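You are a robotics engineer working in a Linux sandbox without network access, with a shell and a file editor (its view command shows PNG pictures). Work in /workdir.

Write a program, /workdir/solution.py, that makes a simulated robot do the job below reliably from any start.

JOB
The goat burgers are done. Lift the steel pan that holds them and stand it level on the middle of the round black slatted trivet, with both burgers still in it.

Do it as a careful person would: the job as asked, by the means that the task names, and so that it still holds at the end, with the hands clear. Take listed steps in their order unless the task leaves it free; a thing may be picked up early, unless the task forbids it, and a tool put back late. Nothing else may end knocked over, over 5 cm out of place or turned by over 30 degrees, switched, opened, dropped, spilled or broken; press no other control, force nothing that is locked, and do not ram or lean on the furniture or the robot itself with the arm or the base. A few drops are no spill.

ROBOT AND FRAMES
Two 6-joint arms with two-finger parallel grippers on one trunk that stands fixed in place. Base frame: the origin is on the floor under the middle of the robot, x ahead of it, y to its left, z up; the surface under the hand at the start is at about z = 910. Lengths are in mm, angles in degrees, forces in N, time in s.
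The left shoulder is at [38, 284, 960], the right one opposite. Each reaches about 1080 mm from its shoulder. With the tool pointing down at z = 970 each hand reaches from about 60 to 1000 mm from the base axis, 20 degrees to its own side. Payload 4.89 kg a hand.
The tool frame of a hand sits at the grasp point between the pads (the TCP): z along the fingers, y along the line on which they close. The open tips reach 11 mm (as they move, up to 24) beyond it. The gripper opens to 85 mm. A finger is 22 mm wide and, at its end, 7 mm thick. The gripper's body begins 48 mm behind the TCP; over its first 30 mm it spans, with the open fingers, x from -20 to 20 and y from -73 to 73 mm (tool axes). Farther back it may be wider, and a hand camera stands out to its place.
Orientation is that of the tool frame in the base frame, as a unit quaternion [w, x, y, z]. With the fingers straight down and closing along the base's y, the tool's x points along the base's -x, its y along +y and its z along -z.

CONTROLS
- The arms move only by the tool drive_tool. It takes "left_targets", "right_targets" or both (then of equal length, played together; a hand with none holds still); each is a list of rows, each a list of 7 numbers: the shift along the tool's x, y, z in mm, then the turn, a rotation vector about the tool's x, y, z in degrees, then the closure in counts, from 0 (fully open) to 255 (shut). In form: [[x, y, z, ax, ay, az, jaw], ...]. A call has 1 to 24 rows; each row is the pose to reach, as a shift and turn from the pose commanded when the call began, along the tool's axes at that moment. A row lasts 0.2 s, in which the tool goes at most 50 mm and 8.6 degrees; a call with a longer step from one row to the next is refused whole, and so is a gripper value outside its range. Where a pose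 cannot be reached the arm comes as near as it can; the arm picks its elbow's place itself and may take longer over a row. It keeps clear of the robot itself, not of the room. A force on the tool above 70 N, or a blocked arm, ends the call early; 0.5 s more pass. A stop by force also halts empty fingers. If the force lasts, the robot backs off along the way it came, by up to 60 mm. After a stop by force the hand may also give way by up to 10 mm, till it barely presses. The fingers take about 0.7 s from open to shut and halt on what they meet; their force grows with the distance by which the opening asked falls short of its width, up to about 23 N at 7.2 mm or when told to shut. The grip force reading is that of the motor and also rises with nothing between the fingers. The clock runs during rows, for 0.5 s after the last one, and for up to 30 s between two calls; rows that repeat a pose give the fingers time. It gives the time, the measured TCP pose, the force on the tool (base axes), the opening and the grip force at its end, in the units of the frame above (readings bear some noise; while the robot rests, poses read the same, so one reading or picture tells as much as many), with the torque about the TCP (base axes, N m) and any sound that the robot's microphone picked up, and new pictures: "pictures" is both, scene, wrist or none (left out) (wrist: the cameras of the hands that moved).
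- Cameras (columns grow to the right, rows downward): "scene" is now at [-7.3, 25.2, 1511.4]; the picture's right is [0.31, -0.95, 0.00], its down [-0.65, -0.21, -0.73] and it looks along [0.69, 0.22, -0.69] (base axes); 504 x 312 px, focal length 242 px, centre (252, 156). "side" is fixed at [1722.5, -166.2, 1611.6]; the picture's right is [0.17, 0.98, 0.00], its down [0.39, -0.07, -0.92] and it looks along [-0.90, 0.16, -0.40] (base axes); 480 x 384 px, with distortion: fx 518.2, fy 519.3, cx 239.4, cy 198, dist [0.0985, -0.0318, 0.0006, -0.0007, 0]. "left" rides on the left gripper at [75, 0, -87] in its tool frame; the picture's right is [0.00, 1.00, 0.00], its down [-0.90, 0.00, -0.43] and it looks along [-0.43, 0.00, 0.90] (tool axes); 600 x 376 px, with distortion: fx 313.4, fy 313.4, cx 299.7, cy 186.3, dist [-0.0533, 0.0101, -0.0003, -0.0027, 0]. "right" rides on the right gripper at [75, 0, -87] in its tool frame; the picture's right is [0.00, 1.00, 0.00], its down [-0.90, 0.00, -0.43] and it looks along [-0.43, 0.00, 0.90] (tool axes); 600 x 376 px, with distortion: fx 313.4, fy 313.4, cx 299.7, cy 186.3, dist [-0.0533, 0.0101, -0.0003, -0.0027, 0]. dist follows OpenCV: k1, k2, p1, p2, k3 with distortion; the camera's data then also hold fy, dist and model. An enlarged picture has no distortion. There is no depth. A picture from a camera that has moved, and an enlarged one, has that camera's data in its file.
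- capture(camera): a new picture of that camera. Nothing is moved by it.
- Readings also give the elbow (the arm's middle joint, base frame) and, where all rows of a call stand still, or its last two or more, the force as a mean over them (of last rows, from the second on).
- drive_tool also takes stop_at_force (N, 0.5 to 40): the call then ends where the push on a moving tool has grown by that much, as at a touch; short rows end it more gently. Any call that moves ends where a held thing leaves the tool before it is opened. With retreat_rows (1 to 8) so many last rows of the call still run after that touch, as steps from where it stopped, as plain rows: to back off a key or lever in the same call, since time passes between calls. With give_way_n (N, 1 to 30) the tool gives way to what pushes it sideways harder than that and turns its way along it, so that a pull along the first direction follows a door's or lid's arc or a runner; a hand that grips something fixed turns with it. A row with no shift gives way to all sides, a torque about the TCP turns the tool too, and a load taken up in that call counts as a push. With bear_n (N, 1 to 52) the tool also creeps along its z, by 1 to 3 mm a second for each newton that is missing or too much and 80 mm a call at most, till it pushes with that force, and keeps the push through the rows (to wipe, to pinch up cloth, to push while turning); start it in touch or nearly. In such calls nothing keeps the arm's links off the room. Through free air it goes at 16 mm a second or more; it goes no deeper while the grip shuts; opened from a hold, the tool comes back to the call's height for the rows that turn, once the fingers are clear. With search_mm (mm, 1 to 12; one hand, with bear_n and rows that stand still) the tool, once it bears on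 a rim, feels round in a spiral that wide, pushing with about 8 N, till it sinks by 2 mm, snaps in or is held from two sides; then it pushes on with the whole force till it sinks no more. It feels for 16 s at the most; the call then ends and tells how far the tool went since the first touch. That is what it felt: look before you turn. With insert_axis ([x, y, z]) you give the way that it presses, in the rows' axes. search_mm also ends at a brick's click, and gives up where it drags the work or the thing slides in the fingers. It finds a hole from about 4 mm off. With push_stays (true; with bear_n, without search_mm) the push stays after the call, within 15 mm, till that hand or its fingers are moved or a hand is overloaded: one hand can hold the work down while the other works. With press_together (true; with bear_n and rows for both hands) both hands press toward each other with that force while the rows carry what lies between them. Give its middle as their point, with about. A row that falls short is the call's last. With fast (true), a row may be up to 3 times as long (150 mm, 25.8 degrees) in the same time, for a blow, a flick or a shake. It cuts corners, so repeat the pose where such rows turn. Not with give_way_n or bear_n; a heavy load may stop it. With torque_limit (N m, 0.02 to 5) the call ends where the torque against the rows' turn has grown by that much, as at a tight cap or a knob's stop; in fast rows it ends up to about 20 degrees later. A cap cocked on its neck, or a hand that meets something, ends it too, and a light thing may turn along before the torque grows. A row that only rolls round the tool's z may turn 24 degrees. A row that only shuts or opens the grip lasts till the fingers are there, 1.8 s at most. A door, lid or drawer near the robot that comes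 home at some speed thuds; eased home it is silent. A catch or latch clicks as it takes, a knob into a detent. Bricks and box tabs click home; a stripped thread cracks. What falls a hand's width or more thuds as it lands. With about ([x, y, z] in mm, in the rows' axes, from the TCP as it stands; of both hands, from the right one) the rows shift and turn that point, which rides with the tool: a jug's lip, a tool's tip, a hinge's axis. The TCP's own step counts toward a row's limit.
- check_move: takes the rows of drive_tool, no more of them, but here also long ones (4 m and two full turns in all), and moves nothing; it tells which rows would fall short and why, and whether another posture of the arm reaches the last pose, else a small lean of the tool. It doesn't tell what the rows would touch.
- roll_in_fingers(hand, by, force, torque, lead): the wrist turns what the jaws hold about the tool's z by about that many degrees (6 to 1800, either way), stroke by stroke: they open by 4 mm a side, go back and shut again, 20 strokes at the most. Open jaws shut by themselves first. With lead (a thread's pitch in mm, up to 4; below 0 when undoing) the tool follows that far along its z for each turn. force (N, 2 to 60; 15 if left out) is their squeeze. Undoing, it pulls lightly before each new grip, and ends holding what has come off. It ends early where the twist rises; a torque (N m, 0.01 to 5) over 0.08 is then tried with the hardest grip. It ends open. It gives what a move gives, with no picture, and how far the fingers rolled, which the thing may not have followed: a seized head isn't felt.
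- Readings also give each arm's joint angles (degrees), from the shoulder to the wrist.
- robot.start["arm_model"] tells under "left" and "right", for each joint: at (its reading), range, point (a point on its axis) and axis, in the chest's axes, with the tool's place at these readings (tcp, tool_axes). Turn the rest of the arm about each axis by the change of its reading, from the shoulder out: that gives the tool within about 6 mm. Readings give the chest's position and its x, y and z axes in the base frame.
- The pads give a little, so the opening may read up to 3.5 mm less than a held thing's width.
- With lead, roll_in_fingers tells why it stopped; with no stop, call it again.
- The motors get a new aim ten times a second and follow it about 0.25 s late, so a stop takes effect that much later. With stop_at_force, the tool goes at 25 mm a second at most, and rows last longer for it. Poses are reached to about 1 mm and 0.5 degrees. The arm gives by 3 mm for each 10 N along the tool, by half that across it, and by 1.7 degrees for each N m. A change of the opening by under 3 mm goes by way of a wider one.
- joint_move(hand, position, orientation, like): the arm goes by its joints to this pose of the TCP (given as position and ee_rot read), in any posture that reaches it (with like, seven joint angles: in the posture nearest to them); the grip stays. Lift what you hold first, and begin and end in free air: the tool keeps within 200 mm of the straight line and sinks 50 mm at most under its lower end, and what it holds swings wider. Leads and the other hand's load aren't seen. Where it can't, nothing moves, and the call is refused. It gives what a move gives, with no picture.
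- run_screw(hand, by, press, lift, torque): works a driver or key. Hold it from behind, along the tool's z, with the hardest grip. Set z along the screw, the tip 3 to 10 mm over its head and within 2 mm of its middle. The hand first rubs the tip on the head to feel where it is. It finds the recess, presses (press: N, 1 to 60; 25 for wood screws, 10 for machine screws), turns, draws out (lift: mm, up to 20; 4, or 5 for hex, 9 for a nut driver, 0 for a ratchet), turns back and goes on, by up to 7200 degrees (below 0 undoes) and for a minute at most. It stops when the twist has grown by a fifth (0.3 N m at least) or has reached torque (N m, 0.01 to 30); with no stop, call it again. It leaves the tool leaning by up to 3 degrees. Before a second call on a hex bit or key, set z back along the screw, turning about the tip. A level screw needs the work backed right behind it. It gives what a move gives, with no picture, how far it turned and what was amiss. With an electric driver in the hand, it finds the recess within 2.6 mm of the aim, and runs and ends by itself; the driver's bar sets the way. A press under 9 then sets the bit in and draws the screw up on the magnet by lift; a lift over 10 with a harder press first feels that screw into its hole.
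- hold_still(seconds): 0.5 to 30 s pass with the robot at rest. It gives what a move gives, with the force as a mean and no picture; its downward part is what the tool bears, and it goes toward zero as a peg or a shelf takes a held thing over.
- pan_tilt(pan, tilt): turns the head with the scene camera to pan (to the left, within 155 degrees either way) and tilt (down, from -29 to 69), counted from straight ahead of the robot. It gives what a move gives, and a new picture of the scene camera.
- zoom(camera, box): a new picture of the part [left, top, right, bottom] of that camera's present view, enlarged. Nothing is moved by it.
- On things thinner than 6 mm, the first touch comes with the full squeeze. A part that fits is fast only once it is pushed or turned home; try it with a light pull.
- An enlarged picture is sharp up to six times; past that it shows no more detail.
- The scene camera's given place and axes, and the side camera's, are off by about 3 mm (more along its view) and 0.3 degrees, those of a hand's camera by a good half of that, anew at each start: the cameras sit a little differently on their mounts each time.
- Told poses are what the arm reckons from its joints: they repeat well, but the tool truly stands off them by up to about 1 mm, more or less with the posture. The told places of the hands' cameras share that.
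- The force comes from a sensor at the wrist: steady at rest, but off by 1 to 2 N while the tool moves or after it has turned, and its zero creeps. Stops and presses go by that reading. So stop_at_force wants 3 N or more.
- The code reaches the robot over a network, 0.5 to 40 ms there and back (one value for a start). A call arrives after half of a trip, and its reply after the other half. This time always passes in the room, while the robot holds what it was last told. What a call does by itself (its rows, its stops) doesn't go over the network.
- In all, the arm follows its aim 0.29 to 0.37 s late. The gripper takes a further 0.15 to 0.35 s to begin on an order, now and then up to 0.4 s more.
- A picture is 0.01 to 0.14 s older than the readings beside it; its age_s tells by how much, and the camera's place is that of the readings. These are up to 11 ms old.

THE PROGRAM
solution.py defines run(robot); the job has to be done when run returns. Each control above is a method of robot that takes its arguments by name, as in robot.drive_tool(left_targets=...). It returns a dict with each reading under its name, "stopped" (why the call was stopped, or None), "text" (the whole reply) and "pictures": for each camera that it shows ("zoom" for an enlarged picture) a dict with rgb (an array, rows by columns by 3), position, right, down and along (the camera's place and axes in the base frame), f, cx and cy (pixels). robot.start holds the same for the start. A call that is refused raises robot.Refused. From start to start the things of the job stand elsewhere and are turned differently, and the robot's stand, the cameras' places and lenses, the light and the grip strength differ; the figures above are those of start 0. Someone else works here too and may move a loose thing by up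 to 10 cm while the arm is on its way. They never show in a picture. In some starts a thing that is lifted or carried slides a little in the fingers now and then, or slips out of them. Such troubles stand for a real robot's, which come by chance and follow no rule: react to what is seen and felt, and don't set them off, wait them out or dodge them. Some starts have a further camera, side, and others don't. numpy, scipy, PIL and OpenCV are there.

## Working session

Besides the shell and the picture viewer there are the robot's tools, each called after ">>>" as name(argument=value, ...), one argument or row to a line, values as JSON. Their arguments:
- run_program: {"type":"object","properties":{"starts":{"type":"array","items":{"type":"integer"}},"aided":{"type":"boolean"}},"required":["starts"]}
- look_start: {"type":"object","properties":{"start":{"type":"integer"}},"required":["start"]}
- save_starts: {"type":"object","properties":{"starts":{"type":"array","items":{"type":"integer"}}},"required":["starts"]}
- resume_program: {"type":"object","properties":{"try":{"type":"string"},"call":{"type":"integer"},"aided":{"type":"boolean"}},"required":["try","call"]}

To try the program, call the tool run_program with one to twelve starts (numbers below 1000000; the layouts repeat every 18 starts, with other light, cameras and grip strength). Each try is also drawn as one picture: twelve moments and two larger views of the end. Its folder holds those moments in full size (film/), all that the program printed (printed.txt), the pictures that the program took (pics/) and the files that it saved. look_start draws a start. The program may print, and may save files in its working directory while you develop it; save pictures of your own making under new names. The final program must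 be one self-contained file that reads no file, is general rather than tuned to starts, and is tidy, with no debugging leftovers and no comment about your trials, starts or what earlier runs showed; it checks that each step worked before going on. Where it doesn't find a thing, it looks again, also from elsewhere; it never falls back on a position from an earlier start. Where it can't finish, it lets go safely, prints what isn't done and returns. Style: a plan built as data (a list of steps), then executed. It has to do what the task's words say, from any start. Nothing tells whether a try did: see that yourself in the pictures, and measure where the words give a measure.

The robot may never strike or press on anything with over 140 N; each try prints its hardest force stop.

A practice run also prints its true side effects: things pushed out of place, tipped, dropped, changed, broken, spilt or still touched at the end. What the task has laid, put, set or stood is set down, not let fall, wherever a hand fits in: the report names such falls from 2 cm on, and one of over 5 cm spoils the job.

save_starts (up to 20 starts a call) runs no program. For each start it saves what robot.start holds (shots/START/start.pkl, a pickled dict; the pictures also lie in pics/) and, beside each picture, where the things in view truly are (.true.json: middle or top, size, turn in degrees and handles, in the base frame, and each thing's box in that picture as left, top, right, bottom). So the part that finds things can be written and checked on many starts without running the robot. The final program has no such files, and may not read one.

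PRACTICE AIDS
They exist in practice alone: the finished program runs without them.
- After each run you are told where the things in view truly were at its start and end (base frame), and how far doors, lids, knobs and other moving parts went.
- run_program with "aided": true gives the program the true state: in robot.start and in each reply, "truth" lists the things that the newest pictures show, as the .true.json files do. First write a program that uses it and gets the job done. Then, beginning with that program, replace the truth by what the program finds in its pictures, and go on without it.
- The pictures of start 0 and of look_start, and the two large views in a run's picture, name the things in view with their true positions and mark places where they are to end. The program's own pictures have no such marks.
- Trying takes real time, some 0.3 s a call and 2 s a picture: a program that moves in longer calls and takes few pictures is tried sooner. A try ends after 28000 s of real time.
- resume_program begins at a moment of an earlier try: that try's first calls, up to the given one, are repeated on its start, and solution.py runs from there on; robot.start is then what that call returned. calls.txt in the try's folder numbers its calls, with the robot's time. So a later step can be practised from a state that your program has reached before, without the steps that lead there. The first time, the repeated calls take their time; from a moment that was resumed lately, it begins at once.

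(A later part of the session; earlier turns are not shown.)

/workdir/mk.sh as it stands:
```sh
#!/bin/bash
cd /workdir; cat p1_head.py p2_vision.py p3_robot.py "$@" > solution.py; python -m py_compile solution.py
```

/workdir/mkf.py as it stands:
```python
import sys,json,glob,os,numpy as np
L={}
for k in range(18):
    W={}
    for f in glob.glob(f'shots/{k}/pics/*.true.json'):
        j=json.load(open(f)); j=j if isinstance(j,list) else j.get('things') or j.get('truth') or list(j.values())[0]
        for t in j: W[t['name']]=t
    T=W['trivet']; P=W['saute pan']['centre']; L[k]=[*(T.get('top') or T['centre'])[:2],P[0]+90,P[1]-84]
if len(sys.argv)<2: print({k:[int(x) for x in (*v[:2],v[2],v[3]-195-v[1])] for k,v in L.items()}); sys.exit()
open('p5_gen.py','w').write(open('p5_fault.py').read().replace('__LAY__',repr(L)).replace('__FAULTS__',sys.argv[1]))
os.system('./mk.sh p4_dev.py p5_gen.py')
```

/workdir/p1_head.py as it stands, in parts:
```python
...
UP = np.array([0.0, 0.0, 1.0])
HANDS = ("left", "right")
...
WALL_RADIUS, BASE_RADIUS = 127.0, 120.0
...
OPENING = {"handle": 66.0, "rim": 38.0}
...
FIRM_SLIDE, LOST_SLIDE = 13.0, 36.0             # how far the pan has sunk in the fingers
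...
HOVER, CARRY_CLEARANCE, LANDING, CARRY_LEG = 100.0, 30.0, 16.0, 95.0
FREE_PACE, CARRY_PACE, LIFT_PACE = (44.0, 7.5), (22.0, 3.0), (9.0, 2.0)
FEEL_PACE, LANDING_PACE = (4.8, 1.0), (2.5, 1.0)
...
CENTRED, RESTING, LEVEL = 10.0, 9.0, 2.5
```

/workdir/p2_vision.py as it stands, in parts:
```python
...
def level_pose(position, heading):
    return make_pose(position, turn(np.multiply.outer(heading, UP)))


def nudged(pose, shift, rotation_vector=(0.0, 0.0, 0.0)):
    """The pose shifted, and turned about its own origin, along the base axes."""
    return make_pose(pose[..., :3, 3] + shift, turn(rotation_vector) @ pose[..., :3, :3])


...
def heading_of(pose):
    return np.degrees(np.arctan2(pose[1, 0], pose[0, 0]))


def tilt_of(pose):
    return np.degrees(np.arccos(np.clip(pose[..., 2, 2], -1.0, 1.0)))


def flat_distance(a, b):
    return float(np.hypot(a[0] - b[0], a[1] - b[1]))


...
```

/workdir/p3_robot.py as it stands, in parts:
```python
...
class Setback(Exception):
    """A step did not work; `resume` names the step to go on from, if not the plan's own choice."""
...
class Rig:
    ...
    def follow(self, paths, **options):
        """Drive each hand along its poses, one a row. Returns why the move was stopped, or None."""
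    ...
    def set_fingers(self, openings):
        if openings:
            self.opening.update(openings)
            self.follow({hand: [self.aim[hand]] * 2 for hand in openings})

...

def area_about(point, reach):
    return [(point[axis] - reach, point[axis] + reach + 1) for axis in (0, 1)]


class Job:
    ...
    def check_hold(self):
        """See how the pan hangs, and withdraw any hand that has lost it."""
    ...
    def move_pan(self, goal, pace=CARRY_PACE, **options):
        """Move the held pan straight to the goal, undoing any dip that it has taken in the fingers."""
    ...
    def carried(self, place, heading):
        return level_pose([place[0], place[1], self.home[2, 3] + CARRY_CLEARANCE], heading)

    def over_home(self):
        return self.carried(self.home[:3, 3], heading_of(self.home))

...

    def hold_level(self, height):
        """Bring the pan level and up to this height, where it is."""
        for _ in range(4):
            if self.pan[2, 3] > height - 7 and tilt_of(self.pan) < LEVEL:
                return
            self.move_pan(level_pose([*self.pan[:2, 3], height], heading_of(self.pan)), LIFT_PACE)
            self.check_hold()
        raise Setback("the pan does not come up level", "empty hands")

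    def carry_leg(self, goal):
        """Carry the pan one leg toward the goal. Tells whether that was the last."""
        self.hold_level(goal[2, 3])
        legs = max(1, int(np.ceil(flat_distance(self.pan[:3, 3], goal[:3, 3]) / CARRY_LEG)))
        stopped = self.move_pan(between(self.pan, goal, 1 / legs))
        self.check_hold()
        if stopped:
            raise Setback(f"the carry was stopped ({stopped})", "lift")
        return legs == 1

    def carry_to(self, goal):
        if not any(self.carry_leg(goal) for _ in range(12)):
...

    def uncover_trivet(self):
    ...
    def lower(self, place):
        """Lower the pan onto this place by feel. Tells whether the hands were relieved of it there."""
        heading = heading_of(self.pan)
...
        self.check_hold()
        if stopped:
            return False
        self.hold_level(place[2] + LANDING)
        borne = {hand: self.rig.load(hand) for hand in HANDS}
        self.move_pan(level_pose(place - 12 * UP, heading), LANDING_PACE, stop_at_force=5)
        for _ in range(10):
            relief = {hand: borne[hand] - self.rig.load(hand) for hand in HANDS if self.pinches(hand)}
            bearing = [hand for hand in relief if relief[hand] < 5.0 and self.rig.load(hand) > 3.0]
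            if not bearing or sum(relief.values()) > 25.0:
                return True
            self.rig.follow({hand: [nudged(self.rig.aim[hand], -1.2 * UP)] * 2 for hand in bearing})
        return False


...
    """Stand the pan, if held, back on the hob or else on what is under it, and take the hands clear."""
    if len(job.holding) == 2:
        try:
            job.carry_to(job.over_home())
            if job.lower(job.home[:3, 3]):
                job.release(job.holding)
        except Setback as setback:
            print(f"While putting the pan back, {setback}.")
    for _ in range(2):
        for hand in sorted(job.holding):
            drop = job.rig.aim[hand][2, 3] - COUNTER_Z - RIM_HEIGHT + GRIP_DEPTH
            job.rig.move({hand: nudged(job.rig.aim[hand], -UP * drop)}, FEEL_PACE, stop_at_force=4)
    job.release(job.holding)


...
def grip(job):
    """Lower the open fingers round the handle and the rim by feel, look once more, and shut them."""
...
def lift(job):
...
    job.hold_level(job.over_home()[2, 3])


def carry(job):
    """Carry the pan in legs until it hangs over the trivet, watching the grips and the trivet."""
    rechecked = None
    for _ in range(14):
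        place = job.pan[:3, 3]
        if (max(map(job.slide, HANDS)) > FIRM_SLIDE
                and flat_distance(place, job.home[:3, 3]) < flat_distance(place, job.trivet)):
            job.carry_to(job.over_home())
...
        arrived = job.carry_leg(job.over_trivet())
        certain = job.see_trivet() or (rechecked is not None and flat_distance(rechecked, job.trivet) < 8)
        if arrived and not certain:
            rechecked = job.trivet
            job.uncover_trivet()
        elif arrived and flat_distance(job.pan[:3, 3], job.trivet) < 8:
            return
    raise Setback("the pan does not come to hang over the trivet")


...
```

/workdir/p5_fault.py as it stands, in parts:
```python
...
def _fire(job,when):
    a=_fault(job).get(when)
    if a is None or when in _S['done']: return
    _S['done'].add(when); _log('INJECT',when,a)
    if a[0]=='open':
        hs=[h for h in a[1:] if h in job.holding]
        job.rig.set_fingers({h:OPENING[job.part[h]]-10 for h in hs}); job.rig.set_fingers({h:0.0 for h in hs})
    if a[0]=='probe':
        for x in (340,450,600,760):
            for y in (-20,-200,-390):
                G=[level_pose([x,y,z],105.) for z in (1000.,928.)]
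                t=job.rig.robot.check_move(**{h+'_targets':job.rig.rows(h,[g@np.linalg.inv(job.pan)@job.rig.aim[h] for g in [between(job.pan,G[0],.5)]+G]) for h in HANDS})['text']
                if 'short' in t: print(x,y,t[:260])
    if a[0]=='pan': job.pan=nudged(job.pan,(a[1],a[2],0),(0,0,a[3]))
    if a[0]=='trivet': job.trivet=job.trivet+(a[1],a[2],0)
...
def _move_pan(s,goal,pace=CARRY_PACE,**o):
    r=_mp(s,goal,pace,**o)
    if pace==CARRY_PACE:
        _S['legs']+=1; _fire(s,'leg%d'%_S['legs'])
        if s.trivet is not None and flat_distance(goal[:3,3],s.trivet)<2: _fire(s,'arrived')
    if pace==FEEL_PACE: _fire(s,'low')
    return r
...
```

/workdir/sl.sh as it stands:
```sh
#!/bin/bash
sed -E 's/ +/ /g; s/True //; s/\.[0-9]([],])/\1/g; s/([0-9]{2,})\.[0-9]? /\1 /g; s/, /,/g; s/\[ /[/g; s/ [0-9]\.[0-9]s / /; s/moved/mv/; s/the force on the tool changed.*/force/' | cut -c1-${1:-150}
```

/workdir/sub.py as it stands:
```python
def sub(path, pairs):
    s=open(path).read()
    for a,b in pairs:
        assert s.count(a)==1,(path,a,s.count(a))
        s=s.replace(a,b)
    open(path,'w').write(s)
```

View /workdir/runs/014_start25/film.png

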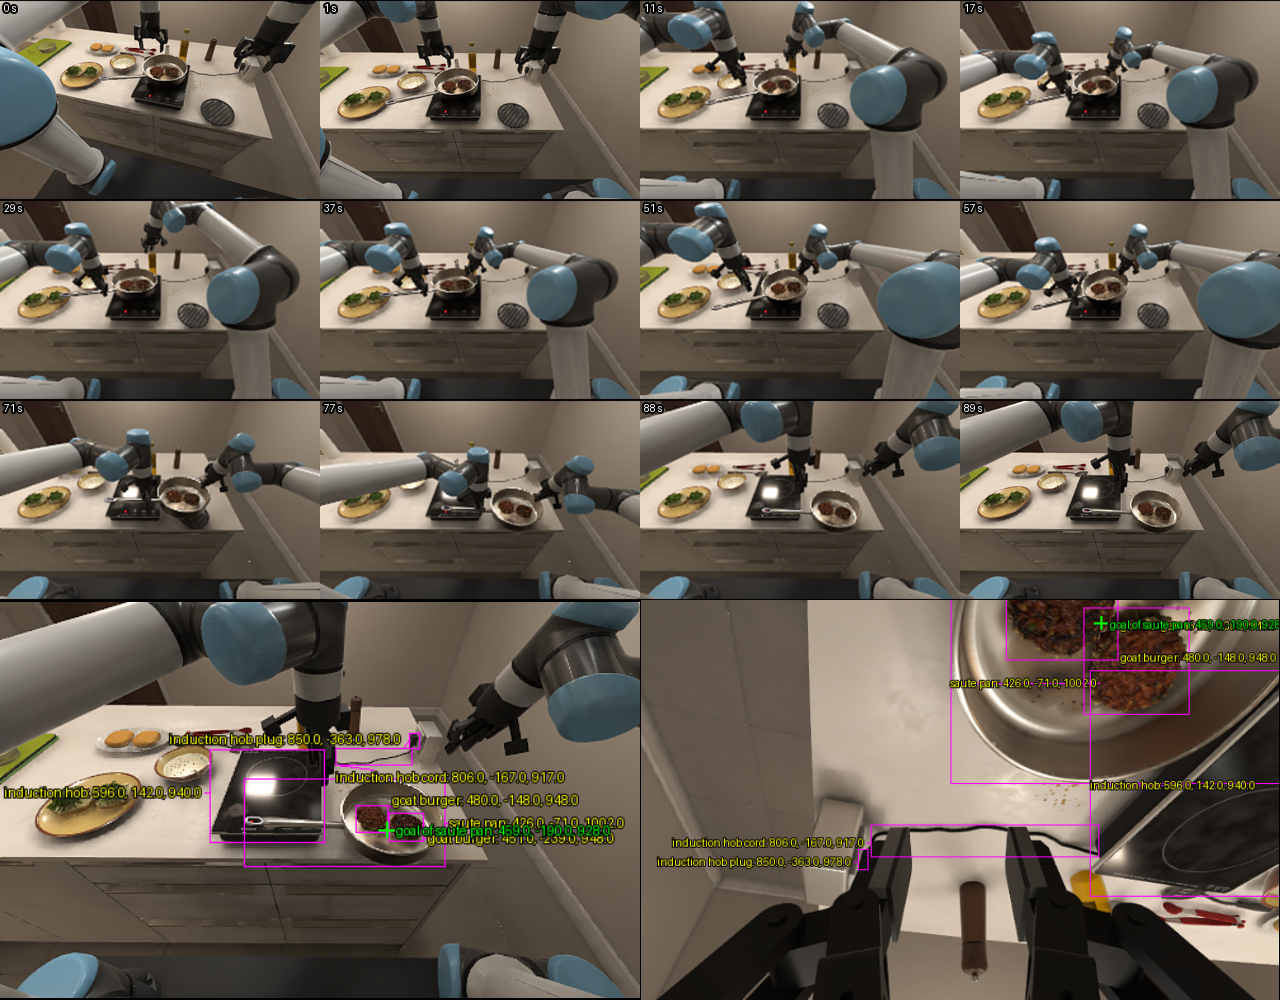

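```bash
cd /workdir && cp p3_robot.py p3_v014.bak && python - <<'EOF'
from sub import sub
sub('p3_robot.py',[
("""    def carry_to(self, goal):
        if not any(self.carry_leg(goal) for _ in range(12)):
            raise Setback("the pan does not follow the hands", "empty hands")
""","""    def carry_home(self):
        for _ in range(12):
            if flat_distance(self.pan[:3, 3], self.home[:3, 3]) < 20:
                return
            self.carry_leg(self.over_home())
        raise Setback("the pan does not follow the hands", "empty hands")

    def check_slide(self):
        \"\"\"If the pan has sunk in the fingers and the hob is nearer than the trivet, go back for a new grip.\"\"\"
        place = self.pan[:3, 3]
        if (max(map(self.slide, HANDS)) > FIRM_SLIDE
                and flat_distance(place, self.home[:3, 3]) < flat_distance(place, self.trivet)):
            self.carry_home()
            raise Setback("the pan has slid in the fingers", "empty hands")
"""),
("""        stopped = self.move_pan(level_pose(place + LANDING * UP, heading), FEEL_PACE, stop_at_force=6)
        self.check_hold()
        if stopped:
            return False
        self.hold_level(place[2] + LANDING)
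""","""        if lowest_edge(self.pan) > place[2] + LANDING:
            stopped = self.move_pan(level_pose(place + LANDING * UP, heading), FEEL_PACE, stop_at_force=6)
            self.check_hold()
            if stopped:
                return False
        if tilt_of(self.pan) > 1.5:
            height = max(lowest_edge(self.pan), place[2] + 4)
            self.move_pan(level_pose([place[0], place[1], height], heading), FEEL_PACE)
"""),
("""def area_about(""","""def lowest_edge(pan):
    return pan[2, 3] - BASE_RADIUS * np.sin(np.radians(tilt_of(pan)))


def area_about("""),
("""            job.carry_to(job.over_home())
            if job.lower(job.home[:3, 3]):""","""            job.carry_home()
            if job.lower(np.append(job.pan[:2, 3], job.home[2, 3])):"""),
("""    job.hold_level(job.over_home()[2, 3])
""","""    goal = job.carried(job.pan[:3, 3], heading_of(job.pan))
    job.move_pan(goal, LIFT_PACE)
    job.check_hold()
    job.check_slide()
    job.hold_level(goal[2, 3])
"""),
("""        place = job.pan[:3, 3]
        if (max(map(job.slide, HANDS)) > FIRM_SLIDE
                and flat_distance(place, job.home[:3, 3]) < flat_distance(place, job.trivet)):
            job.carry_to(job.over_home())
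            raise Setback("the pan has slid in the fingers", "empty hands")
""","""        job.check_slide()
"""),
("""    def hold_level(self, height):
        \"\"\"Bring the pan level and up to this height, where it is.\"\"\"
        for _ in range(4):
            if self.pan[2, 3] > height - 7 and tilt_of(self.pan) < LEVEL:
                return
            self.move_pan(level_pose([*self.pan[:2, 3], height], heading_of(self.pan)), LIFT_PACE)
            self.check_hold()
""","""    def raise_pan(self):
        self.move_pan(self.carried(self.pan[:3, 3], heading_of(self.pan)), LIFT_PACE)
        self.check_hold()

    def hold_level(self):
        \"\"\"See to it that the pan hangs level at the carrying height.\"\"\"
        for _ in range(4):
            if self.pan[2, 3] > self.over_home()[2, 3] - 7 and tilt_of(self.pan) < LEVEL:
                return
            self.raise_pan()
"""),
("        self.hold_level(goal[2, 3])\n","        self.hold_level()\n"),
("""    goal = job.carried(job.pan[:3, 3], heading_of(job.pan))
    job.move_pan(goal, LIFT_PACE)
    job.check_hold()
    job.check_slide()
    job.hold_level(goal[2, 3])
""","""    job.raise_pan()
    job.check_slide()
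    job.hold_level()
"""),
])
sub('p5_fault.py',[("""    if a[0]=='pan':""","""    if a[0]=='slide':
        h=a[1]; job.rig.set_fingers({h:OPENING[job.part[h]]}); job.rig.follow({h:[nudged(job.rig.aim[h],-UP*a[2])]*2}); job.rig.set_fingers({h:0.0})
    if a[0]=='pan':"""),
("    if pace==FEEL_PACE: _fire(s,'low')","    if pace==FEEL_PACE and goal[2,3]<960: _fire(s,'low')\n    if pace==LIFT_PACE: _fire(s,'up')")])
EOF
python mkf.py "{2:{'up':('slide','right',8),'low':('slide','left',3)},4:{'up':('slide','left',20),'low':('slide','right',0)}}"
```

```text
(no output)
```

>>> run_program(
  starts=[2,4],
  aided=true,
)

```text
start 2: the program ran to its end; ended at 85 s after 103 calls; force stops 0; side effects: none; picture: runs/015_start2/film.png
truly, at the start (base frame, mm): saute pan middle [543.0, 280.0, 1045.0], turned 137.0 degrees; trivet top [518.0, -112.0, 928.0], turned 37.0 degrees; induction hob minus key middle [438.0, 187.0, 971.0], slid to -0.0 (shut 0.0, open 2.0); induction hob plus key middle [438.0, 137.0, 971.0], slid to -0.0 (shut 0.0, open 2.0); induction hob power key middle [438.0, 87.0, 971.0], slid to -0.0 (shut 0.0, open 2.0); goat burger middle [629.0, 245.0, 991.0]; goat burger middle [651.0, 154.0, 991.0]; induction hob middle [596.0, 192.0, 940.0], turned 90.0 degrees; trivet middle [518.0, -112.0, 919.0], turned 37.0 degrees
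truly, at the end (base frame, mm): saute pan middle [486.0, 5.0, 1002.0], turned 105.0 degrees; trivet top [518.0, -112.0, 928.0], turned 37.0 degrees; induction hob power key middle [438.0, 87.0, 971.0], slid to -0.0 (shut 0.0, open 2.0); induction hob plus key middle [438.0, 137.0, 971.0], slid to -0.0 (shut 0.0, open 2.0); induction hob minus key middle [438.0, 187.0, 971.0], slid to -0.0 (shut 0.0, open 2.0); goat burger middle [512.0, -164.0, 948.0]; goat burger middle [541.0, -71.0, 948.0]; trivet middle [518.0, -112.0, 919.0], turned 37.0 degrees; induction hob middle [596.0, 192.0, 940.0], turned 90.0 degrees; induction hob plug middle [850.0, -313.0, 978.0], turned -180.0 degrees; induction hob cord middle [806.0, -118.0, 917.0]; lid middle [885.0, 112.0, 1157.0], turned 85.0 degrees; utensil drawer middle [584.0, -80.0, 779.0], slid to 0.0 (shut 0.0, open 420.0)
truly, parts that move: induction hob minus key slides from 0 (shut) to 2 (open) mm: -0 at the start, -0 to -0 on the way, -0 at the end; induction hob plus key slides from 0 (shut) to 2 (open) mm: -0 at the start, -0 to -0 on the way, -0 at the end; induction hob power key slides from 0 (shut) to 2 (open) mm: -0 at the start, -0 to -0 on the way, -0 at the end; utensil drawer slides from 0 (shut) to 420 (open) mm: 0 at the start, 0 to 0 on the way, 0 at the end; cutlery drawer slides from 0 (shut) to 420 (open) mm: 0 at the start, 0 to 0 on the way, 0 at the end
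FAULT {'up': ('slide', 'right', 8), 'low': ('slide', 'left', 3)}
At the step 'lift', the pan has slid in the fingers; going on from 'empty hands'.
Done: the pan stands 1 mm from the trivet's middle, +0 mm from its top and tilted by 0.5 degrees, with both burgers in it.

start 4: the program ran to its end; ended at 111 s after 127 calls; force stops 0; side effects: none; picture: runs/015_start4/film.png
truly, at the start (base frame, mm): saute pan middle [593.0, 280.0, 1045.0], turned 137.0 degrees; trivet top [582.0, -159.0, 928.0], turned 51.0 degrees; induction hob minus key middle [488.0, 187.0, 971.0], slid to -0.0 (shut 0.0, open 2.0); induction hob plus key middle [488.0, 137.0, 971.0], slid to -0.0 (shut 0.0, open 2.0); goat burger middle [679.0, 245.0, 991.0]; induction hob power key middle [488.0, 87.0, 971.0], slid to -0.0 (shut 0.0, open 2.0); induction hob middle [646.0, 192.0, 940.0], turned 90.0 degrees; goat burger middle [701.0, 154.0, 991.0]; trivet middle [582.0, -159.0, 919.0], turned 51.0 degrees; dip spoon middle [726.0, 476.0, 949.0], turned -138.0 degrees
truly, at the end (base frame, mm): saute pan middle [551.0, -41.0, 1002.0], turned 105.0 degrees; trivet top [582.0, -159.0, 928.0], turned 51.0 degrees; induction hob power key middle [488.0, 87.0, 971.0], slid to -0.0 (shut 0.0, open 2.0); induction hob plus key middle [488.0, 137.0, 971.0], slid to -0.0 (shut 0.0, open 2.0); goat burger middle [574.0, -207.0, 948.0]; induction hob minus key middle [488.0, 187.0, 971.0], slid to -0.0 (shut 0.0, open 2.0); goat burger middle [604.0, -116.0, 948.0]; trivet middle [582.0, -159.0, 919.0], turned 51.0 degrees; induction hob middle [646.0, 192.0, 940.0], turned 90.0 degrees; induction hob plug middle [900.0, -313.0, 978.0], turned -180.0 degrees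; induction hob cord middle [856.0, -118.0, 917.0]; lid middle [935.0, 112.0, 1157.0], turned 85.0 degrees; utensil drawer middle [634.0, -80.0, 779.0], slid to 0.0 (shut 0.0, open 420.0); oil bottle middle [935.0, 112.0, 1036.0], turned 85.0 degrees
truly, parts that move: induction hob minus key slides from 0 (shut) to 2 (open) mm: -0 at the start, -0 to -0 on the way, -0 at the end; induction hob plus key slides from 0 (shut) to 2 (open) mm: -0 at the start, -0 to -0 on the way, -0 at the end; induction hob power key slides from 0 (shut) to 2 (open) mm: -0 at the start, -0 to -0 on the way, -0 at the end; utensil drawer slides from 0 (shut) to 420 (open) mm: 0 at the start, 0 to 0 on the way, 0 at the end; cutlery drawer slides from 0 (shut) to 420 (open) mm: 0 at the start, 0 to 0 on the way, 0 at the end
FAULT {'up': ('slide', 'left', 20), 'low': ('slide', 'right', 0)}
At the step 'lift', the pan has slid in the fingers; going on from 'empty hands'.
At the step 'set down', the pan is out of the right hand; going on from 'find pan'.
Done: the pan stands 2 mm from the trivet's middle, +2 mm from its top and tilted by 0.4 degrees, with both burgers in it.
```

```bash
cd /workdir && f(){ ./sl.sh 200 | sed -E 's/ERR.*//; s/\[-?[0-9]+,-?[0-9]+,(-?[0-9]+)\]/\1/g; s/\/[0-9]+//g'; }; sed -n '/INJECT up/,/STEP find pan/p;/INJECT low/,/STEP clear/p' runs/015_start2/log.txt | f; echo ==;  sed -n '/INJECT up/,/STEP find pan/p' runs/015_start4/log.txt | tail -n +5 | f
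```

```text
INJECT up ('slide','right',8)
 t 22 l 1081 F-7 g24.4 | r 1066 F0 g38.0
 t 23 l 1081 F-7 g24.4 | r 1057 F-0 g38.0
 t 25 l 1081 F-6 g24.4 | r 1058 F-0 g4.7
 pan#7 [631 203 983] h137 t5.5 mv 29 sup 0.76 slide [0,22] 
SETBACK Setback('the pan has slid in the fingers')
STEP empty hands
 t 29 l 1053 F-6 g24.4 | r 1060 F-4 g4.7
 t 30 l 1050 F-7 g24.4 | r 1060 F0 g4.7
 ! stopped in row 4 (right hand): force
 t 31 l 1050 F-6 g24.4 | r 1060 F0 g4.7
 t 32 l 1049 F-6 g24.4 | r 1060 F0 g4.7
 t 33 l 1048 F-3 g24.4 | r 1060 F-0 g4.7
 t 34 l 1048 F-1 g24.4 | r 1060 F-0 g4.7
 t 37 l 1049 F-0 g66.3 | r 1060 F0 g38.0
 t 39 l 1142 F-0 g66.3 | r 1160 F0 g38.0
STEP find pan
INJECT low ('slide','left',3)
 t 68 l 1025 F0 g66.0 | r 1006 F-7 g5.7
 t 69 l 1022 F0 g66.0 | r 1006 F-7 g5.7
 t 71 l 1022 F2 g24.7 | r 1007 F-4 g6.0
 pan#21 [521 -115 934] h104 t4.2 mv 24 sup 0.84 slide [25,-1] 
 t 74 l 1031 F-7 g24.7 | r 993 F-6 g5.7
 t 75 l 1030 F-0 g24.7 | r 993 F-4 g5.2
 ! stopped in row 4 (right hand): force
 t 76 l 1030 F0 g24.7 | r 993 F-3 g5.7
 t 77 l 1030 F0 g24.7 | r 993 F-1 g5.7
 pan#22 [519 -113 929] h104 t0.5 mv 2.6 sup 0.85 slide [24,-2] 
STEP let go
 t 80 l 1030 F0 g66.0 | r 993 F-0 g38.0
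 t 82 l 1130 F0 g66.0 | r 1088 F0 g38.0
STEP clear hands
==
 pan#7 [686 193 986] h138 t6.9 mv 40 sup 0.86 slide [23,1] 
SETBACK Setback('the pan has slid in the fingers')
STEP empty hands
 t 31 l 1073 F-7 g24.8 | r 1042 F-9 g5.5
 t 33 l 1073 F0 g24.8 | r 1040 F-6 g5.5
 ! stopped in row 4 (left hand): force
 t 34 l 1074 F1 g24.8 | r 1039 F-5 g5.5
 t 35 l 1074 F0 g24.8 | r 1039 F-5 g5.5
 t 36 l 1074 F-0 g24.8 | r 1039 F-1 g5.5
 t 39 l 1074 F0 g65.9 | r 1039 F-0 g38.1
 t 41 l 1173 F-0 g65.9 | r 1133 F-1 g38.1
STEP find pan
```

```bash
cd /workdir && ./mk.sh && (python -m pyflakes solution.py 2>&1 | head); awk 'length>120{print FILENAME": "FNR": "length}' solution.py; wc -l solution.py; sed -n '/- the steps/,$p' solution.py
```

```text
python3.13: No module named pyflakes
959 solution.py
# ---------------------------------------------------------------- the steps

def empty_hands(job):
    """Stand the pan, if held, back on the hob or else on what is under it, and take the hands clear."""
    if len(job.holding) == 2:
        try:
            job.carry_home()
            if job.lower(np.append(job.pan[:2, 3], job.home[2, 3])):
                job.release(job.holding)
        except Setback as setback:
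            print(f"While putting the pan back, {setback}.")
    for _ in range(2):
        for hand in sorted(job.holding):
            drop = job.rig.aim[hand][2, 3] - COUNTER_Z - RIM_HEIGHT + GRIP_DEPTH
            job.rig.move({hand: nudged(job.rig.aim[hand], -UP * drop)}, FEEL_PACE, stop_at_force=4)
    job.release(job.holding)


def find_pan(job):
    """Find the pan, near where it last was or anywhere, and share it out between the hands."""
    if job.pan is None or not job.see_pan():
        for views in job.lookouts():
            pose, support = fit_pan(views, guesses_anywhere(views))
            if support >= PAN_SUPPORT:
                job.pan = pose
            if job.pan is not None and job.see_pan():
                break
        else:
            raise Setback("the pan is not to be seen")
    if job.home is None:
        job.home = job.pan
    if not job.holding:
        job.part = dict(zip(HANDS, ("handle", "rim") if job.pan[1, 0] >= 0 else ("rim", "handle")))


def find_trivet(job):
    """Find the trivet, then look at it from a hand as well, which tells the scene camera's error."""
    if job.trivet is not None:
        return
    for views in job.lookouts():
        for view in views:
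            top = spot_trivet(view, WORK_AREA, job.pan)
            if top is None:
                continue
            hand = "right" if top[1] < job.pan[1, 3] else "left"
            job.rig.move({hand: pointing_down(top + (-40.0, 0.0, 270.0))})
            close, far = (spot_trivet(other, area_about(top, 130), job.pan)
                          for other in (job.rig.hand_view(hand), job.rig.close_up(top, 220)))
            if close is not None and far is not None and flat_distance(close, far) < 25:
                job.trivet = 0.6 * close + 0.4 * far
                job.scene_error = far - job.trivet
                return
    raise Setback("the trivet is not to be seen")


def free_handle(job):
    """If the pan hangs by its rim with the handle down on the hob, lower the rim so that the handle comes up."""
    hand = {part: hand for hand, part in job.part.items()}
    if list(job.holding) != [hand["rim"]] or len(job.grasp_choices(hand["handle"])) == len(HANDLE_REACHES):
        return
    heel = make_pose([BASE_RADIUS, 0.0, 0.0])
    for _ in range(3):
        level = level_pose((job.pan @ heel)[:3, 3], heading_of(job.pan)) @ np.linalg.inv(heel)
        job.move_pan(level, FEEL_PACE, stop_at_force=6)
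        job.check_hold()
        if job.grasp_choices(hand["handle"]):
            return
    raise Setback("the handle lies too low for the fingers")


def hover(job):
    """Bring the free hands over their grasps, and follow the pan if it has been moved meanwhile."""
    for _ in range(4):
        expected = job.pan
        goals = {hand: job.above(pose) for hand, pose in job.grasps().items()}
        job.raise_hands(min(goal[2, 3] for goal in goals.values()))
        job.rig.opening.update({hand: OPENING[job.part[hand]] for hand in goals})
        job.rig.move(goals)
        if not job.see_pan():
            raise Setback("the pan is no longer where it was")
        if pan_shift(expected, job.pan) < 10:
            return
    raise Setback("the pan does not keep still")


def grip(job):
    """Lower the open fingers round the handle and the rim by feel, look once more, and shut them."""
    expected, grasps = job.pan, job.grasps()
    stopped = job.rig.move(grasps, FEEL_PACE, stop_at_force=8)
    short = max(np.linalg.norm(difference(job.rig.pose(hand), pose)[0]) for hand, pose in grasps.items())
    if (stopped and short > 5) or not job.see_pan() or pan_shift(expected, job.pan) > 12:
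        job.release(grasps)
        raise Setback("the fingers did not come round the pan")
    if not job.holding and tilt_of(expected) < LEVEL and abs(expected[2, 3] - job.home[2, 3]) < 12:
        job.home = expected
    job.rig.set_fingers({hand: 0.0 for hand in grasps})
    if not all(job.pinches(hand) for hand in grasps):
        job.release(grasps)
        raise Setback("the fingers did not shut on the pan")
    job.holding.update({hand: np.linalg.inv(expected) @ pose for hand, pose in grasps.items()})


def lift(job):
    """Lift the pan until it is seen to hang level, clear of the hob."""
    job.raise_pan()
    job.check_slide()
    job.hold_level()


def carry(job):
    """Carry the pan in legs until it hangs over the trivet, watching the grips and the trivet."""
    rechecked = None
    for _ in range(14):
        job.check_slide()
        arrived = job.carry_leg(job.over_trivet())
        certain = job.see_trivet() or (rechecked is not None and flat_distance(rechecked, job.trivet) < 8)
        if arrived and not certain:
            rechecked = job.trivet
            job.uncover_trivet()
        elif arrived and flat_distance(job.pan[:3, 3], job.trivet) < 8:
            return
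    raise Setback("the pan does not come to hang over the trivet")


def set_down(job):
    """Lower the pan until the trivet bears it, and see that it is in place before letting go."""
    if not job.lower(job.trivet):
        raise Setback("the trivet does not take the pan's weight")
    job.see_pan()
    if not job.in_place():
        job.check_hold()
        raise Setback(f"the pan came to rest {job.standing()}")


def let_go(job):
    job.release(job.holding)


def clear_hands(job):
    job.raise_hands(COUNTER_Z + 280)
    if min(job.rig.pose(hand)[2, 3] for hand in HANDS) < COUNTER_Z + 220:
        raise Setback("the hands are not clear")


def check_pan(job):
    """With the hands clear, see that the pan stands level on the trivet's middle."""
    if not job.see_pan():
        raise Setback("the pan is not to be seen on the trivet")
    if not job.in_place():
        raise Setback(f"the pan stands {job.standing()}")


def check_burgers(job):
    for views in chain([job.pan_views()], job.lookouts()):
        if any(count_burgers(view, job.pan) == 2 for view in views):
            return
    raise Setback("two burgers are not to be seen in the pan")


# ---------------------------------------------------------------- the plan

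Step = namedtuple("Step", "name action else_from setbacks")

PLAN = [
    Step("empty hands", empty_hands, "empty hands", 1),
    Step("find pan", find_pan, "empty hands", 2),
    Step("find trivet", find_trivet, "empty hands", 2),
    Step("free handle", free_handle, "empty hands", 2),
    Step("hover", hover, "empty hands", 3),
    Step("grip", grip, "empty hands", 4),
    Step("lift", lift, "empty hands", 8),
    Step("carry", carry, "empty hands", 10),
    Step("set down", set_down, "lift", 4),
    Step("let go", let_go, "let go", 1),
    Step("clear hands", clear_hands, "clear hands", 1),
    Step("check pan", check_pan, "find pan", 2),
    Step("check burgers", check_burgers, "check burgers", 0),
]

RETREAT = [
    Step("empty hands", empty_hands, "empty hands", 1),
    Step("clear hands", clear_hands, "clear hands", 1),
]


def execute(plan, job):
    """Run the steps in order, going back after a setback. Returns what could not be done, or None."""
    names = [step.name for step in plan]
    allowed = {step.name: step.setbacks for step in plan}
    index = 0
    while index < len(plan):
        step = plan[index]
        try:
            step.action(job)
            index += 1
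        except (Setback, job.rig.robot.Refused) as setback:
            allowed[step.name] -= 1
            if allowed[step.name] < 0:
                return f"at the step '{step.name}', {setback}"
            index = names.index(getattr(setback, "resume", None) or step.else_from)
            print(f"At the step '{step.name}', {setback}; going on from '{names[index]}'.")
    return None


def run(robot):
    job = Job(robot)
    failure = execute(PLAN, job)
    if failure:
        execute(RETREAT, job)
        print(f"Not done: the pan is not known to stand level on the trivet with both burgers; {failure}.")
    else:
        print(f"Done: the pan stands {job.standing()}, with both burgers in it.")
```

```bash
cd /workdir && wc -l solution.py && cat p1_head.py p2_vision.py p3_robot.py | diff - solution.py && echo same; sed -n 1,330p solution.py
```

```text
959 solution.py
same
"""Carry the steel pan with both burgers from the hob to the middle of the trivet.

The pan is too heavy to stay level in one gripper, so the left hand takes the handle and the
right hand the rim opposite it. Pan and trivet are found by fitting their outlines to the
pictures. The job is the list PLAN at the end; each step checks its own result and, where that
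is amiss, names the step to go on from.

Poses are 4 x 4 matrices in mm. The pan's frame lies at the middle of its underside, with x
toward the handle and z up.
"""
from collections import namedtuple
from itertools import chain

import cv2
import numpy as np
from scipy.spatial.transform import Rotation

UP = np.array([0.0, 0.0, 1.0])
HANDS = ("left", "right")

# The things.
COUNTER_Z = 910.0
WORK_AREA = ((280.0, 940.0), (-560.0, 620.0))
RIM_RADIUS, RIM_HEIGHT, RIM_BEAD = 132.4, 69.5, 2.3
WALL_RADIUS, BASE_RADIUS = 127.0, 120.0
HANDLE_ROOT, HANDLE_ROOT_HEIGHT, HANDLE_END = 130.0, 56.0, 334.0
HANDLE_RISE = np.radians(20.2)
HANDLE_HALF_WIDTHS, HANDLE_HALF_DEPTH = (10.5, 14.5), 7.0
TRIVET_RADIUS, TRIVET_HEIGHT, TRIVET_BAR = 90.0, 18.0, 4.0
BURGER_RADIUS, BURGER_TOP = 42.0, 30.0

# The grips.
HANDLE_REACHES = (205.0, 235.0, 265.0, 295.0)   # from the pan's middle, in order of preference
RIM_LEANS = (22.0, 29.0, 36.0, 43.0)            # of the tool toward its shoulder, for reach
GRIP_DEPTH = 5.0                                # of the TCP under the handle's axis or the rim
HOB_ROOM = 32.0                                 # of the TCP, so that the fingertips stay off the hob
OPENING = {"handle": 66.0, "rim": 38.0}
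HELD_GAP = {"handle": (12.0, 34.0), "rim": (1.2, 14.0)}
FIRM_SLIDE, LOST_SLIDE = 13.0, 36.0             # how far the pan has sunk in the fingers

# The moves: distances, then the most mm and degrees in a row.
HOVER, CARRY_CLEARANCE, LANDING, CARRY_LEG = 100.0, 30.0, 16.0, 95.0
FREE_PACE, CARRY_PACE, LIFT_PACE = (44.0, 7.5), (22.0, 3.0), (9.0, 2.0)
FEEL_PACE, LANDING_PACE = (4.8, 1.0), (2.5, 1.0)

# What counts as seen, and as done.
PAN_SUPPORT, TRIVET_SUPPORT, SLAT_STRENGTH = 0.6, 0.8, 0.06
CENTRED, RESTING, LEVEL = 10.0, 9.0, 2.5


# ---------------------------------------------------------------- geometry

def unit(v):
    return v / np.linalg.norm(v, axis=-1, keepdims=True)


def make_pose(position, rotation=np.eye(3)):
    position = np.asarray(position, float)
    pose = np.zeros(np.broadcast_shapes(position.shape[:-1], rotation.shape[:-2]) + (4, 4))
    pose[..., :3, :3], pose[..., :3, 3], pose[..., 3, 3] = rotation, position, 1.0
    return pose


def turn(rotation_vector):
    return Rotation.from_rotvec(rotation_vector, degrees=True).as_matrix()


def level_pose(position, heading):
    return make_pose(position, turn(np.multiply.outer(heading, UP)))


def nudged(pose, shift, rotation_vector=(0.0, 0.0, 0.0)):
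    """The pose shifted, and turned about its own origin, along the base axes."""
    return make_pose(pose[..., :3, 3] + shift, turn(rotation_vector) @ pose[..., :3, :3])


def difference(a, b):
    """The shift and rotation vector that nudge pose a into pose b."""
    return b[:3, 3] - a[:3, 3], Rotation.from_matrix(b[:3, :3] @ a[:3, :3].T).as_rotvec(degrees=True)


def between(a, b, part):
    shift, rotation_vector = difference(a, b)
    return nudged(a, shift * part, rotation_vector * part)


def turned(pose, vectors):
    return vectors @ np.swapaxes(pose[..., :3, :3], -1, -2)


def placed(pose, points):
    return turned(pose, points) + pose[..., None, :3, 3]


def heading_of(pose):
    return np.degrees(np.arctan2(pose[1, 0], pose[0, 0]))


def tilt_of(pose):
    return np.degrees(np.arccos(np.clip(pose[..., 2, 2], -1.0, 1.0)))


def flat_distance(a, b):
    return float(np.hypot(a[0] - b[0], a[1] - b[1]))


def circle(count):
    angles = np.arange(count) * 2 * np.pi / count
    return np.stack([np.cos(angles), np.sin(angles), np.zeros(count)], -1)


def grid(xs, ys, zs):
    return np.stack(np.meshgrid(xs, ys, zs, indexing="ij"), -1).reshape(-1, 3).astype(float)


def handle_axis(reach):
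    """The point on the handle's axis at this distance from the pan's middle, in the pan's frame."""
    reach = np.asarray(reach, float)
    return np.stack([reach, 0 * reach, HANDLE_ROOT_HEIGHT + (reach - HANDLE_ROOT) * np.tan(HANDLE_RISE)], -1)


def best_apart(points, scores, count, spacing):
    """Indices of the best-scoring points that lie at least `spacing` from one another."""
    scores, chosen = scores.astype(float), []
    while len(chosen) < count and np.isfinite(scores.max()):
        chosen.append(int(scores.argmax()))
        scores[np.linalg.norm(points - points[chosen[-1]], axis=-1) < spacing] = -np.inf
    return chosen


# ---------------------------------------------------------------- pictures

def sample(image, pixels):
    """The image's values at these pixels; zero outside it."""
    flat = pixels.reshape(-1, 2).astype(np.float32)
    padded = np.pad(flat, ((0, -len(flat) % 1024), (0, 0))).reshape(-1, 1024, 2)
    values = cv2.remap(image, padded, None, cv2.INTER_LINEAR)
    return values.reshape((-1,) + image.shape[2:])[:len(flat)].reshape(pixels.shape[:-1] + image.shape[2:])


class View:
    """A picture with its camera, which may be `slack` mm off its told place.

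    `covers` are polygons, in the base frame, that block the view.
    """

    def __init__(self, picture, slack, covers=()):
        self.slack = slack
        self.position = np.array(picture["position"], float)
        self.axes = np.array([picture["right"], picture["down"], picture["along"]], float)
        self.focal = np.array([picture["f"], picture.get("fy", picture["f"])])
        self.centre = np.array([picture["cx"], picture["cy"]]) - 0.5
        self.distortion = picture.get("dist")
        self.rgb = cv2.GaussianBlur(np.asarray(picture["rgb"], np.float32), (0, 0), 0.7)
        self.log_grey = np.log(self.rgb.mean(-1) + 8.0)
        dx, dy = (cv2.Sobel(self.rgb, cv2.CV_32F, *order, scale=1 / 8) for order in ((1, 0), (0, 1)))
        xx, yy, xy = (dx * dx).mean(-1), (dy * dy).mean(-1), (dx * dy).mean(-1)
        size = np.sqrt(xx + yy) + 1e-3
        self.clear = np.pad(np.ones_like(size[3:-3, 3:-3]), 3)
        for cover in covers:
            cv2.fillPoly(self.clear, [self.project(cover).astype(np.int32)], 0.0)
        self._edges = {0: np.dstack([xx - yy, 2 * xy]) * (self.clear / (size * (size + 12.0)))[..., None]}

    def edges(self, blur=0.0):
        """Edge strength (0 to 1) as a vector at twice the angle of the edge's normal."""
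        blur = round(blur)
        if blur not in self._edges:
            self._edges[blur] = cv2.GaussianBlur(self._edges[0], (0, 0), blur)
        return self._edges[blur]

    def project(self, points):
        local = (points - self.position) @ self.axes.T
        depth = np.maximum(local[..., 2], 1e-3)
        x, y = np.clip(local[..., 0] / depth, -4, 4), np.clip(local[..., 1] / depth, -4, 4)
        if self.distortion is not None:
            k1, k2, p1, p2, k3 = self.distortion
            r2 = x * x + y * y
            gain = 1 + r2 * (k1 + r2 * (k2 + r2 * k3))
            x, y = (x * gain + 2 * p1 * x * y + p2 * (r2 + 2 * x * x),
                    y * gain + 2 * p2 * x * y + p1 * (r2 + 2 * y * y))
        return np.stack([x, y], -1) * self.focal + self.centre

    def shows(self, pixels):
        return sample(self.clear, pixels) > 0.5


def finger_outlines(tool, gap):
    """The two fingers as a hand's own camera has them in its way."""
    outline = np.array([[11, 0, 24], [11, 9, 24], [13, 16, 4], [13, 19, -16], [20, 28, -20],
                        [20, 62, -75], [20, 0, -75], [-11, 0, -15], [-11, 0, 24]]) + (0, gap / 2 - 1, 0)
    return [placed(tool, outline * (1, side, 1)) for side in (-1, 1)]


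# ---------------------------------------------------------------- finding the pan

Ribs = namedtuple("Ribs", "middle along wide deep")


def rim_ribs(count):
    """Oval cross-sections of the rim: their middles, the way the tube runs, and their half axes."""
    out = circle(count)
    return Ribs(out * RIM_RADIUS + UP * RIM_HEIGHT, np.cross(UP, out), out * RIM_BEAD,
                np.tile(UP * RIM_BEAD, (count, 1)))


def handle_ribs(count):
    reach = np.linspace(HANDLE_ROOT + 12, HANDLE_END - 8, count)
    along = np.tile([np.cos(HANDLE_RISE), 0.0, np.sin(HANDLE_RISE)], (count, 1))
    across = np.array([0.0, 1.0, 0.0])
    half_width = np.interp(reach, (HANDLE_ROOT, HANDLE_END), HANDLE_HALF_WIDTHS)
    return Ribs(handle_axis(reach), along, np.outer(half_width, across), np.cross(along, across) * HANDLE_HALF_DEPTH)


def pan_ribs(on_rim, on_handle):
    return Ribs(*map(np.vstack, zip(rim_ribs(on_rim), handle_ribs(on_handle))))


def rib_outline(view, poses, ribs):
    """Each rib in the picture: its pixel, the normal to the tube, its half width, and pixels per mm."""
    middle, along = placed(poses, ribs.middle), turned(poses, ribs.along)
    side = unit(np.cross(along, middle - view.position))
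    half = np.hypot((turned(poses, ribs.wide) * side).sum(-1), (turned(poses, ribs.deep) * side).sum(-1))
    pixel = view.project(middle)
    normal = unit((view.project(middle + along) - pixel)[..., ::-1] * (1, -1) + 1e-9)
    scale = np.abs(((view.project(middle + side) - pixel) * normal).sum(-1)) + 1e-3
    return pixel, normal, half * scale, scale


def rib_edges(edges, pixel, normal, half):
    """How strongly the picture has an edge along either side of each rib."""
    doubled = np.stack([normal[..., 0] ** 2 - normal[..., 1] ** 2, 2 * normal[..., 0] * normal[..., 1]], -1)
    return [(sample(edges, pixel + side * normal * half[..., None]) * doubled).sum(-1) for side in (-1, 1)]


def match_scores(views, poses, ribs, blur_mm):
    """For each pose, how well the ribs lie on the edges of all views, these blurred by blur_mm."""
    scores = np.zeros(len(poses))
    typical = np.median(poses[:, :3, 3], axis=0) + UP * RIM_HEIGHT
    for view in views:
        edges = view.edges(blur_mm * view.focal[0] / np.linalg.norm(typical - view.position))
        for first in range(0, len(poses), 2000):
            pixel, normal, half, _ = rib_outline(view, poses[first:first + 2000], ribs)
            strength = sum(rib_edges(edges, pixel, normal, half))
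            scores[first:first + 2000] += (strength / (np.abs(strength) + 0.5)).mean(-1)
    return scores


def refine_pan(views, pose, level):
    """Pull the pan's outline onto the nearest edges; each camera may shift within its slack."""
    ribs = pan_ribs(90, 36)
    free = np.eye(6)[[0, 1, 2, 5] if level else slice(None)]
    prior = np.concatenate([np.full(len(free), 0.02)] + [np.full(3, 20 / v.slack ** 2) for v in views])
    offsets = np.zeros((len(views), 3))
    for reach in (9, 7, 5, 4, 3, 2.5, 2.5):
        steps = np.linspace(-reach, reach, 41)
        lhs, rhs = np.diag(prior), -prior * np.concatenate([np.zeros(len(free)), offsets.ravel()])
        for k, view in enumerate(views):
            seen = nudged(pose, offsets[k])
            pixel, normal, half, scale = rib_outline(view, seen, ribs)
            tried = pixel + (steps[:, None] * scale)[..., None] * normal
            a, b = np.maximum(rib_edges(view.edges(0.3 * np.median(scale)), tried, normal, half), 0)
            strength = (a + b + 2 * np.sqrt(a * b)) * (1 - 0.3 * (steps[:, None] / reach) ** 2) / 4
            miss = steps[strength.argmax(0)]
            weight = 2 * strength.max(0) * view.shows(pixel) / (1 + (2.5 * miss / reach) ** 2)
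            moved = view.project(placed(nudged(seen, free[:, :3] * 0.1, free[:, 3:] * 0.1), ribs.middle))
            slope = np.zeros((len(prior), len(miss)))
            slope[:len(free)] = ((moved - pixel) * normal).sum(-1) / (0.1 * scale)
            slope[len(free) + 3 * k:][:3] = slope[:3]
            lhs, rhs = lhs + (slope * weight) @ slope.T, rhs + (slope * weight) @ miss
        change = np.linalg.solve(lhs, rhs)
        step = change[:len(free)] @ free
        pose, offsets = nudged(pose, step[:3], step[3:]), offsets + change[len(free):].reshape(-1, 3)
    return pose, offsets


def pan_support(views, pose, offsets):
    """The share of the rim and of the handle that the pictures confirm, as their geometric mean."""
    shares = []
    for ribs in (rim_ribs(90), handle_ribs(36)):
        confirmed = shown = 0
        for view, offset in zip(views, offsets):
            pixel, normal, half, scale = rib_outline(view, nudged(pose, offset), ribs)
            tried = pixel + (np.linspace(-1, 1, 5)[:, None] * scale)[..., None] * normal
            a, b = (side.max(0) for side in rib_edges(view.edges(), tried, normal, half))
            confirmed += (np.clip((a + b + 2 * np.minimum(a, b)) / 1.6, 0, 1) * view.shows(pixel)).sum()
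            shown += view.shows(pixel).sum()
        shares.append(confirmed / max(shown, len(ribs.middle)))
    return float(np.sqrt(np.prod(shares)))


def fit_pan(views, guesses, level=False):
    """The best fit of the pan near any of the guesses, and its support."""
    ribs, random = pan_ribs(30, 12), np.random.default_rng(0)
    landmarks = np.array([handle_axis(HANDLE_END), [-100.0, 80.0, RIM_HEIGHT], [-100.0, -80.0, RIM_HEIGHT]])
    spread = np.array([0.0, 0.0, 0.25]) if level else np.array([0.4, 0.4, 0.25])
    poses = guesses
    for blur, count in ((9, 30), (7, 24), (5, 16), (4, 10), (3, 5)):
        scores = match_scores(views, poses, ribs, blur)
        best = poses[best_apart(placed(poses, landmarks).reshape(-1, 9), scores, count, 4 * blur)]
        noise = random.normal(size=(len(best) * 40, 6)) * 0.7 * blur
        poses = np.concatenate([best, nudged(np.repeat(best, 40, 0), noise[:, :3], noise[:, 3:] * spread)])
    fits = [refine_pan(views, pose, level) for pose in best]
    return max(((pose, pan_support(views, pose, offsets)) for pose, offsets in fits), key=lambda fit: fit[1])


def guesses_anywhere(views):
    """Level poses of every heading at the places in the work area that look most like the rim."""
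    places = grid(np.arange(*WORK_AREA[0], 12), np.arange(*WORK_AREA[1], 12), COUNTER_Z + np.arange(0, 101, 20))
    scores = match_scores(views, make_pose(places), rim_ribs(20), 7)
    places = places[best_apart(places, scores, 20, 25)]
    return level_pose(places[:, None], np.arange(0.0, 360.0, 3.0)).reshape(-1, 4, 4)


def guesses_about(pose, pivot, shift, swing):
    """The pose, and many that are swung about the pivot and shifted by about that much."""
    noise = np.random.default_rng(0).normal(size=(8000, 6)) * np.linspace(0, 1.3, 8000)[:, None]
    moves = nudged(make_pose(pivot), noise[:, :3] * shift, noise[:, 3:] * swing)
    return moves @ make_pose(-pivot) @ pose


def count_burgers(view, pan):
    """How many burger-sized patches of dark red-brown lie in the pan."""
    span = np.arange(-120.0, 121.0, 2.0)
    points = grid(span, span, [BURGER_TOP])
    inside = np.hypot(points[:, 0], points[:, 1]) < RIM_RADIUS - 8
    colour = np.log(sample(view.rgb, view.project(placed(pan, points))) + 8.0)
    redness = colour[:, 0] - colour[:, 1:].mean(-1)
    meat = (inside & (redness > np.percentile(redness[inside], 20) + 0.2)).astype(np.float32)
    disc = cv2.getStructuringElement(cv2.MORPH_ELLIPSE, (int(0.8 * BURGER_RADIUS),) * 2).astype(np.float32)
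    cover = cv2.filter2D(meat.reshape(len(span), -1), -1, disc / disc.sum(), borderType=cv2.BORDER_CONSTANT).ravel()
```

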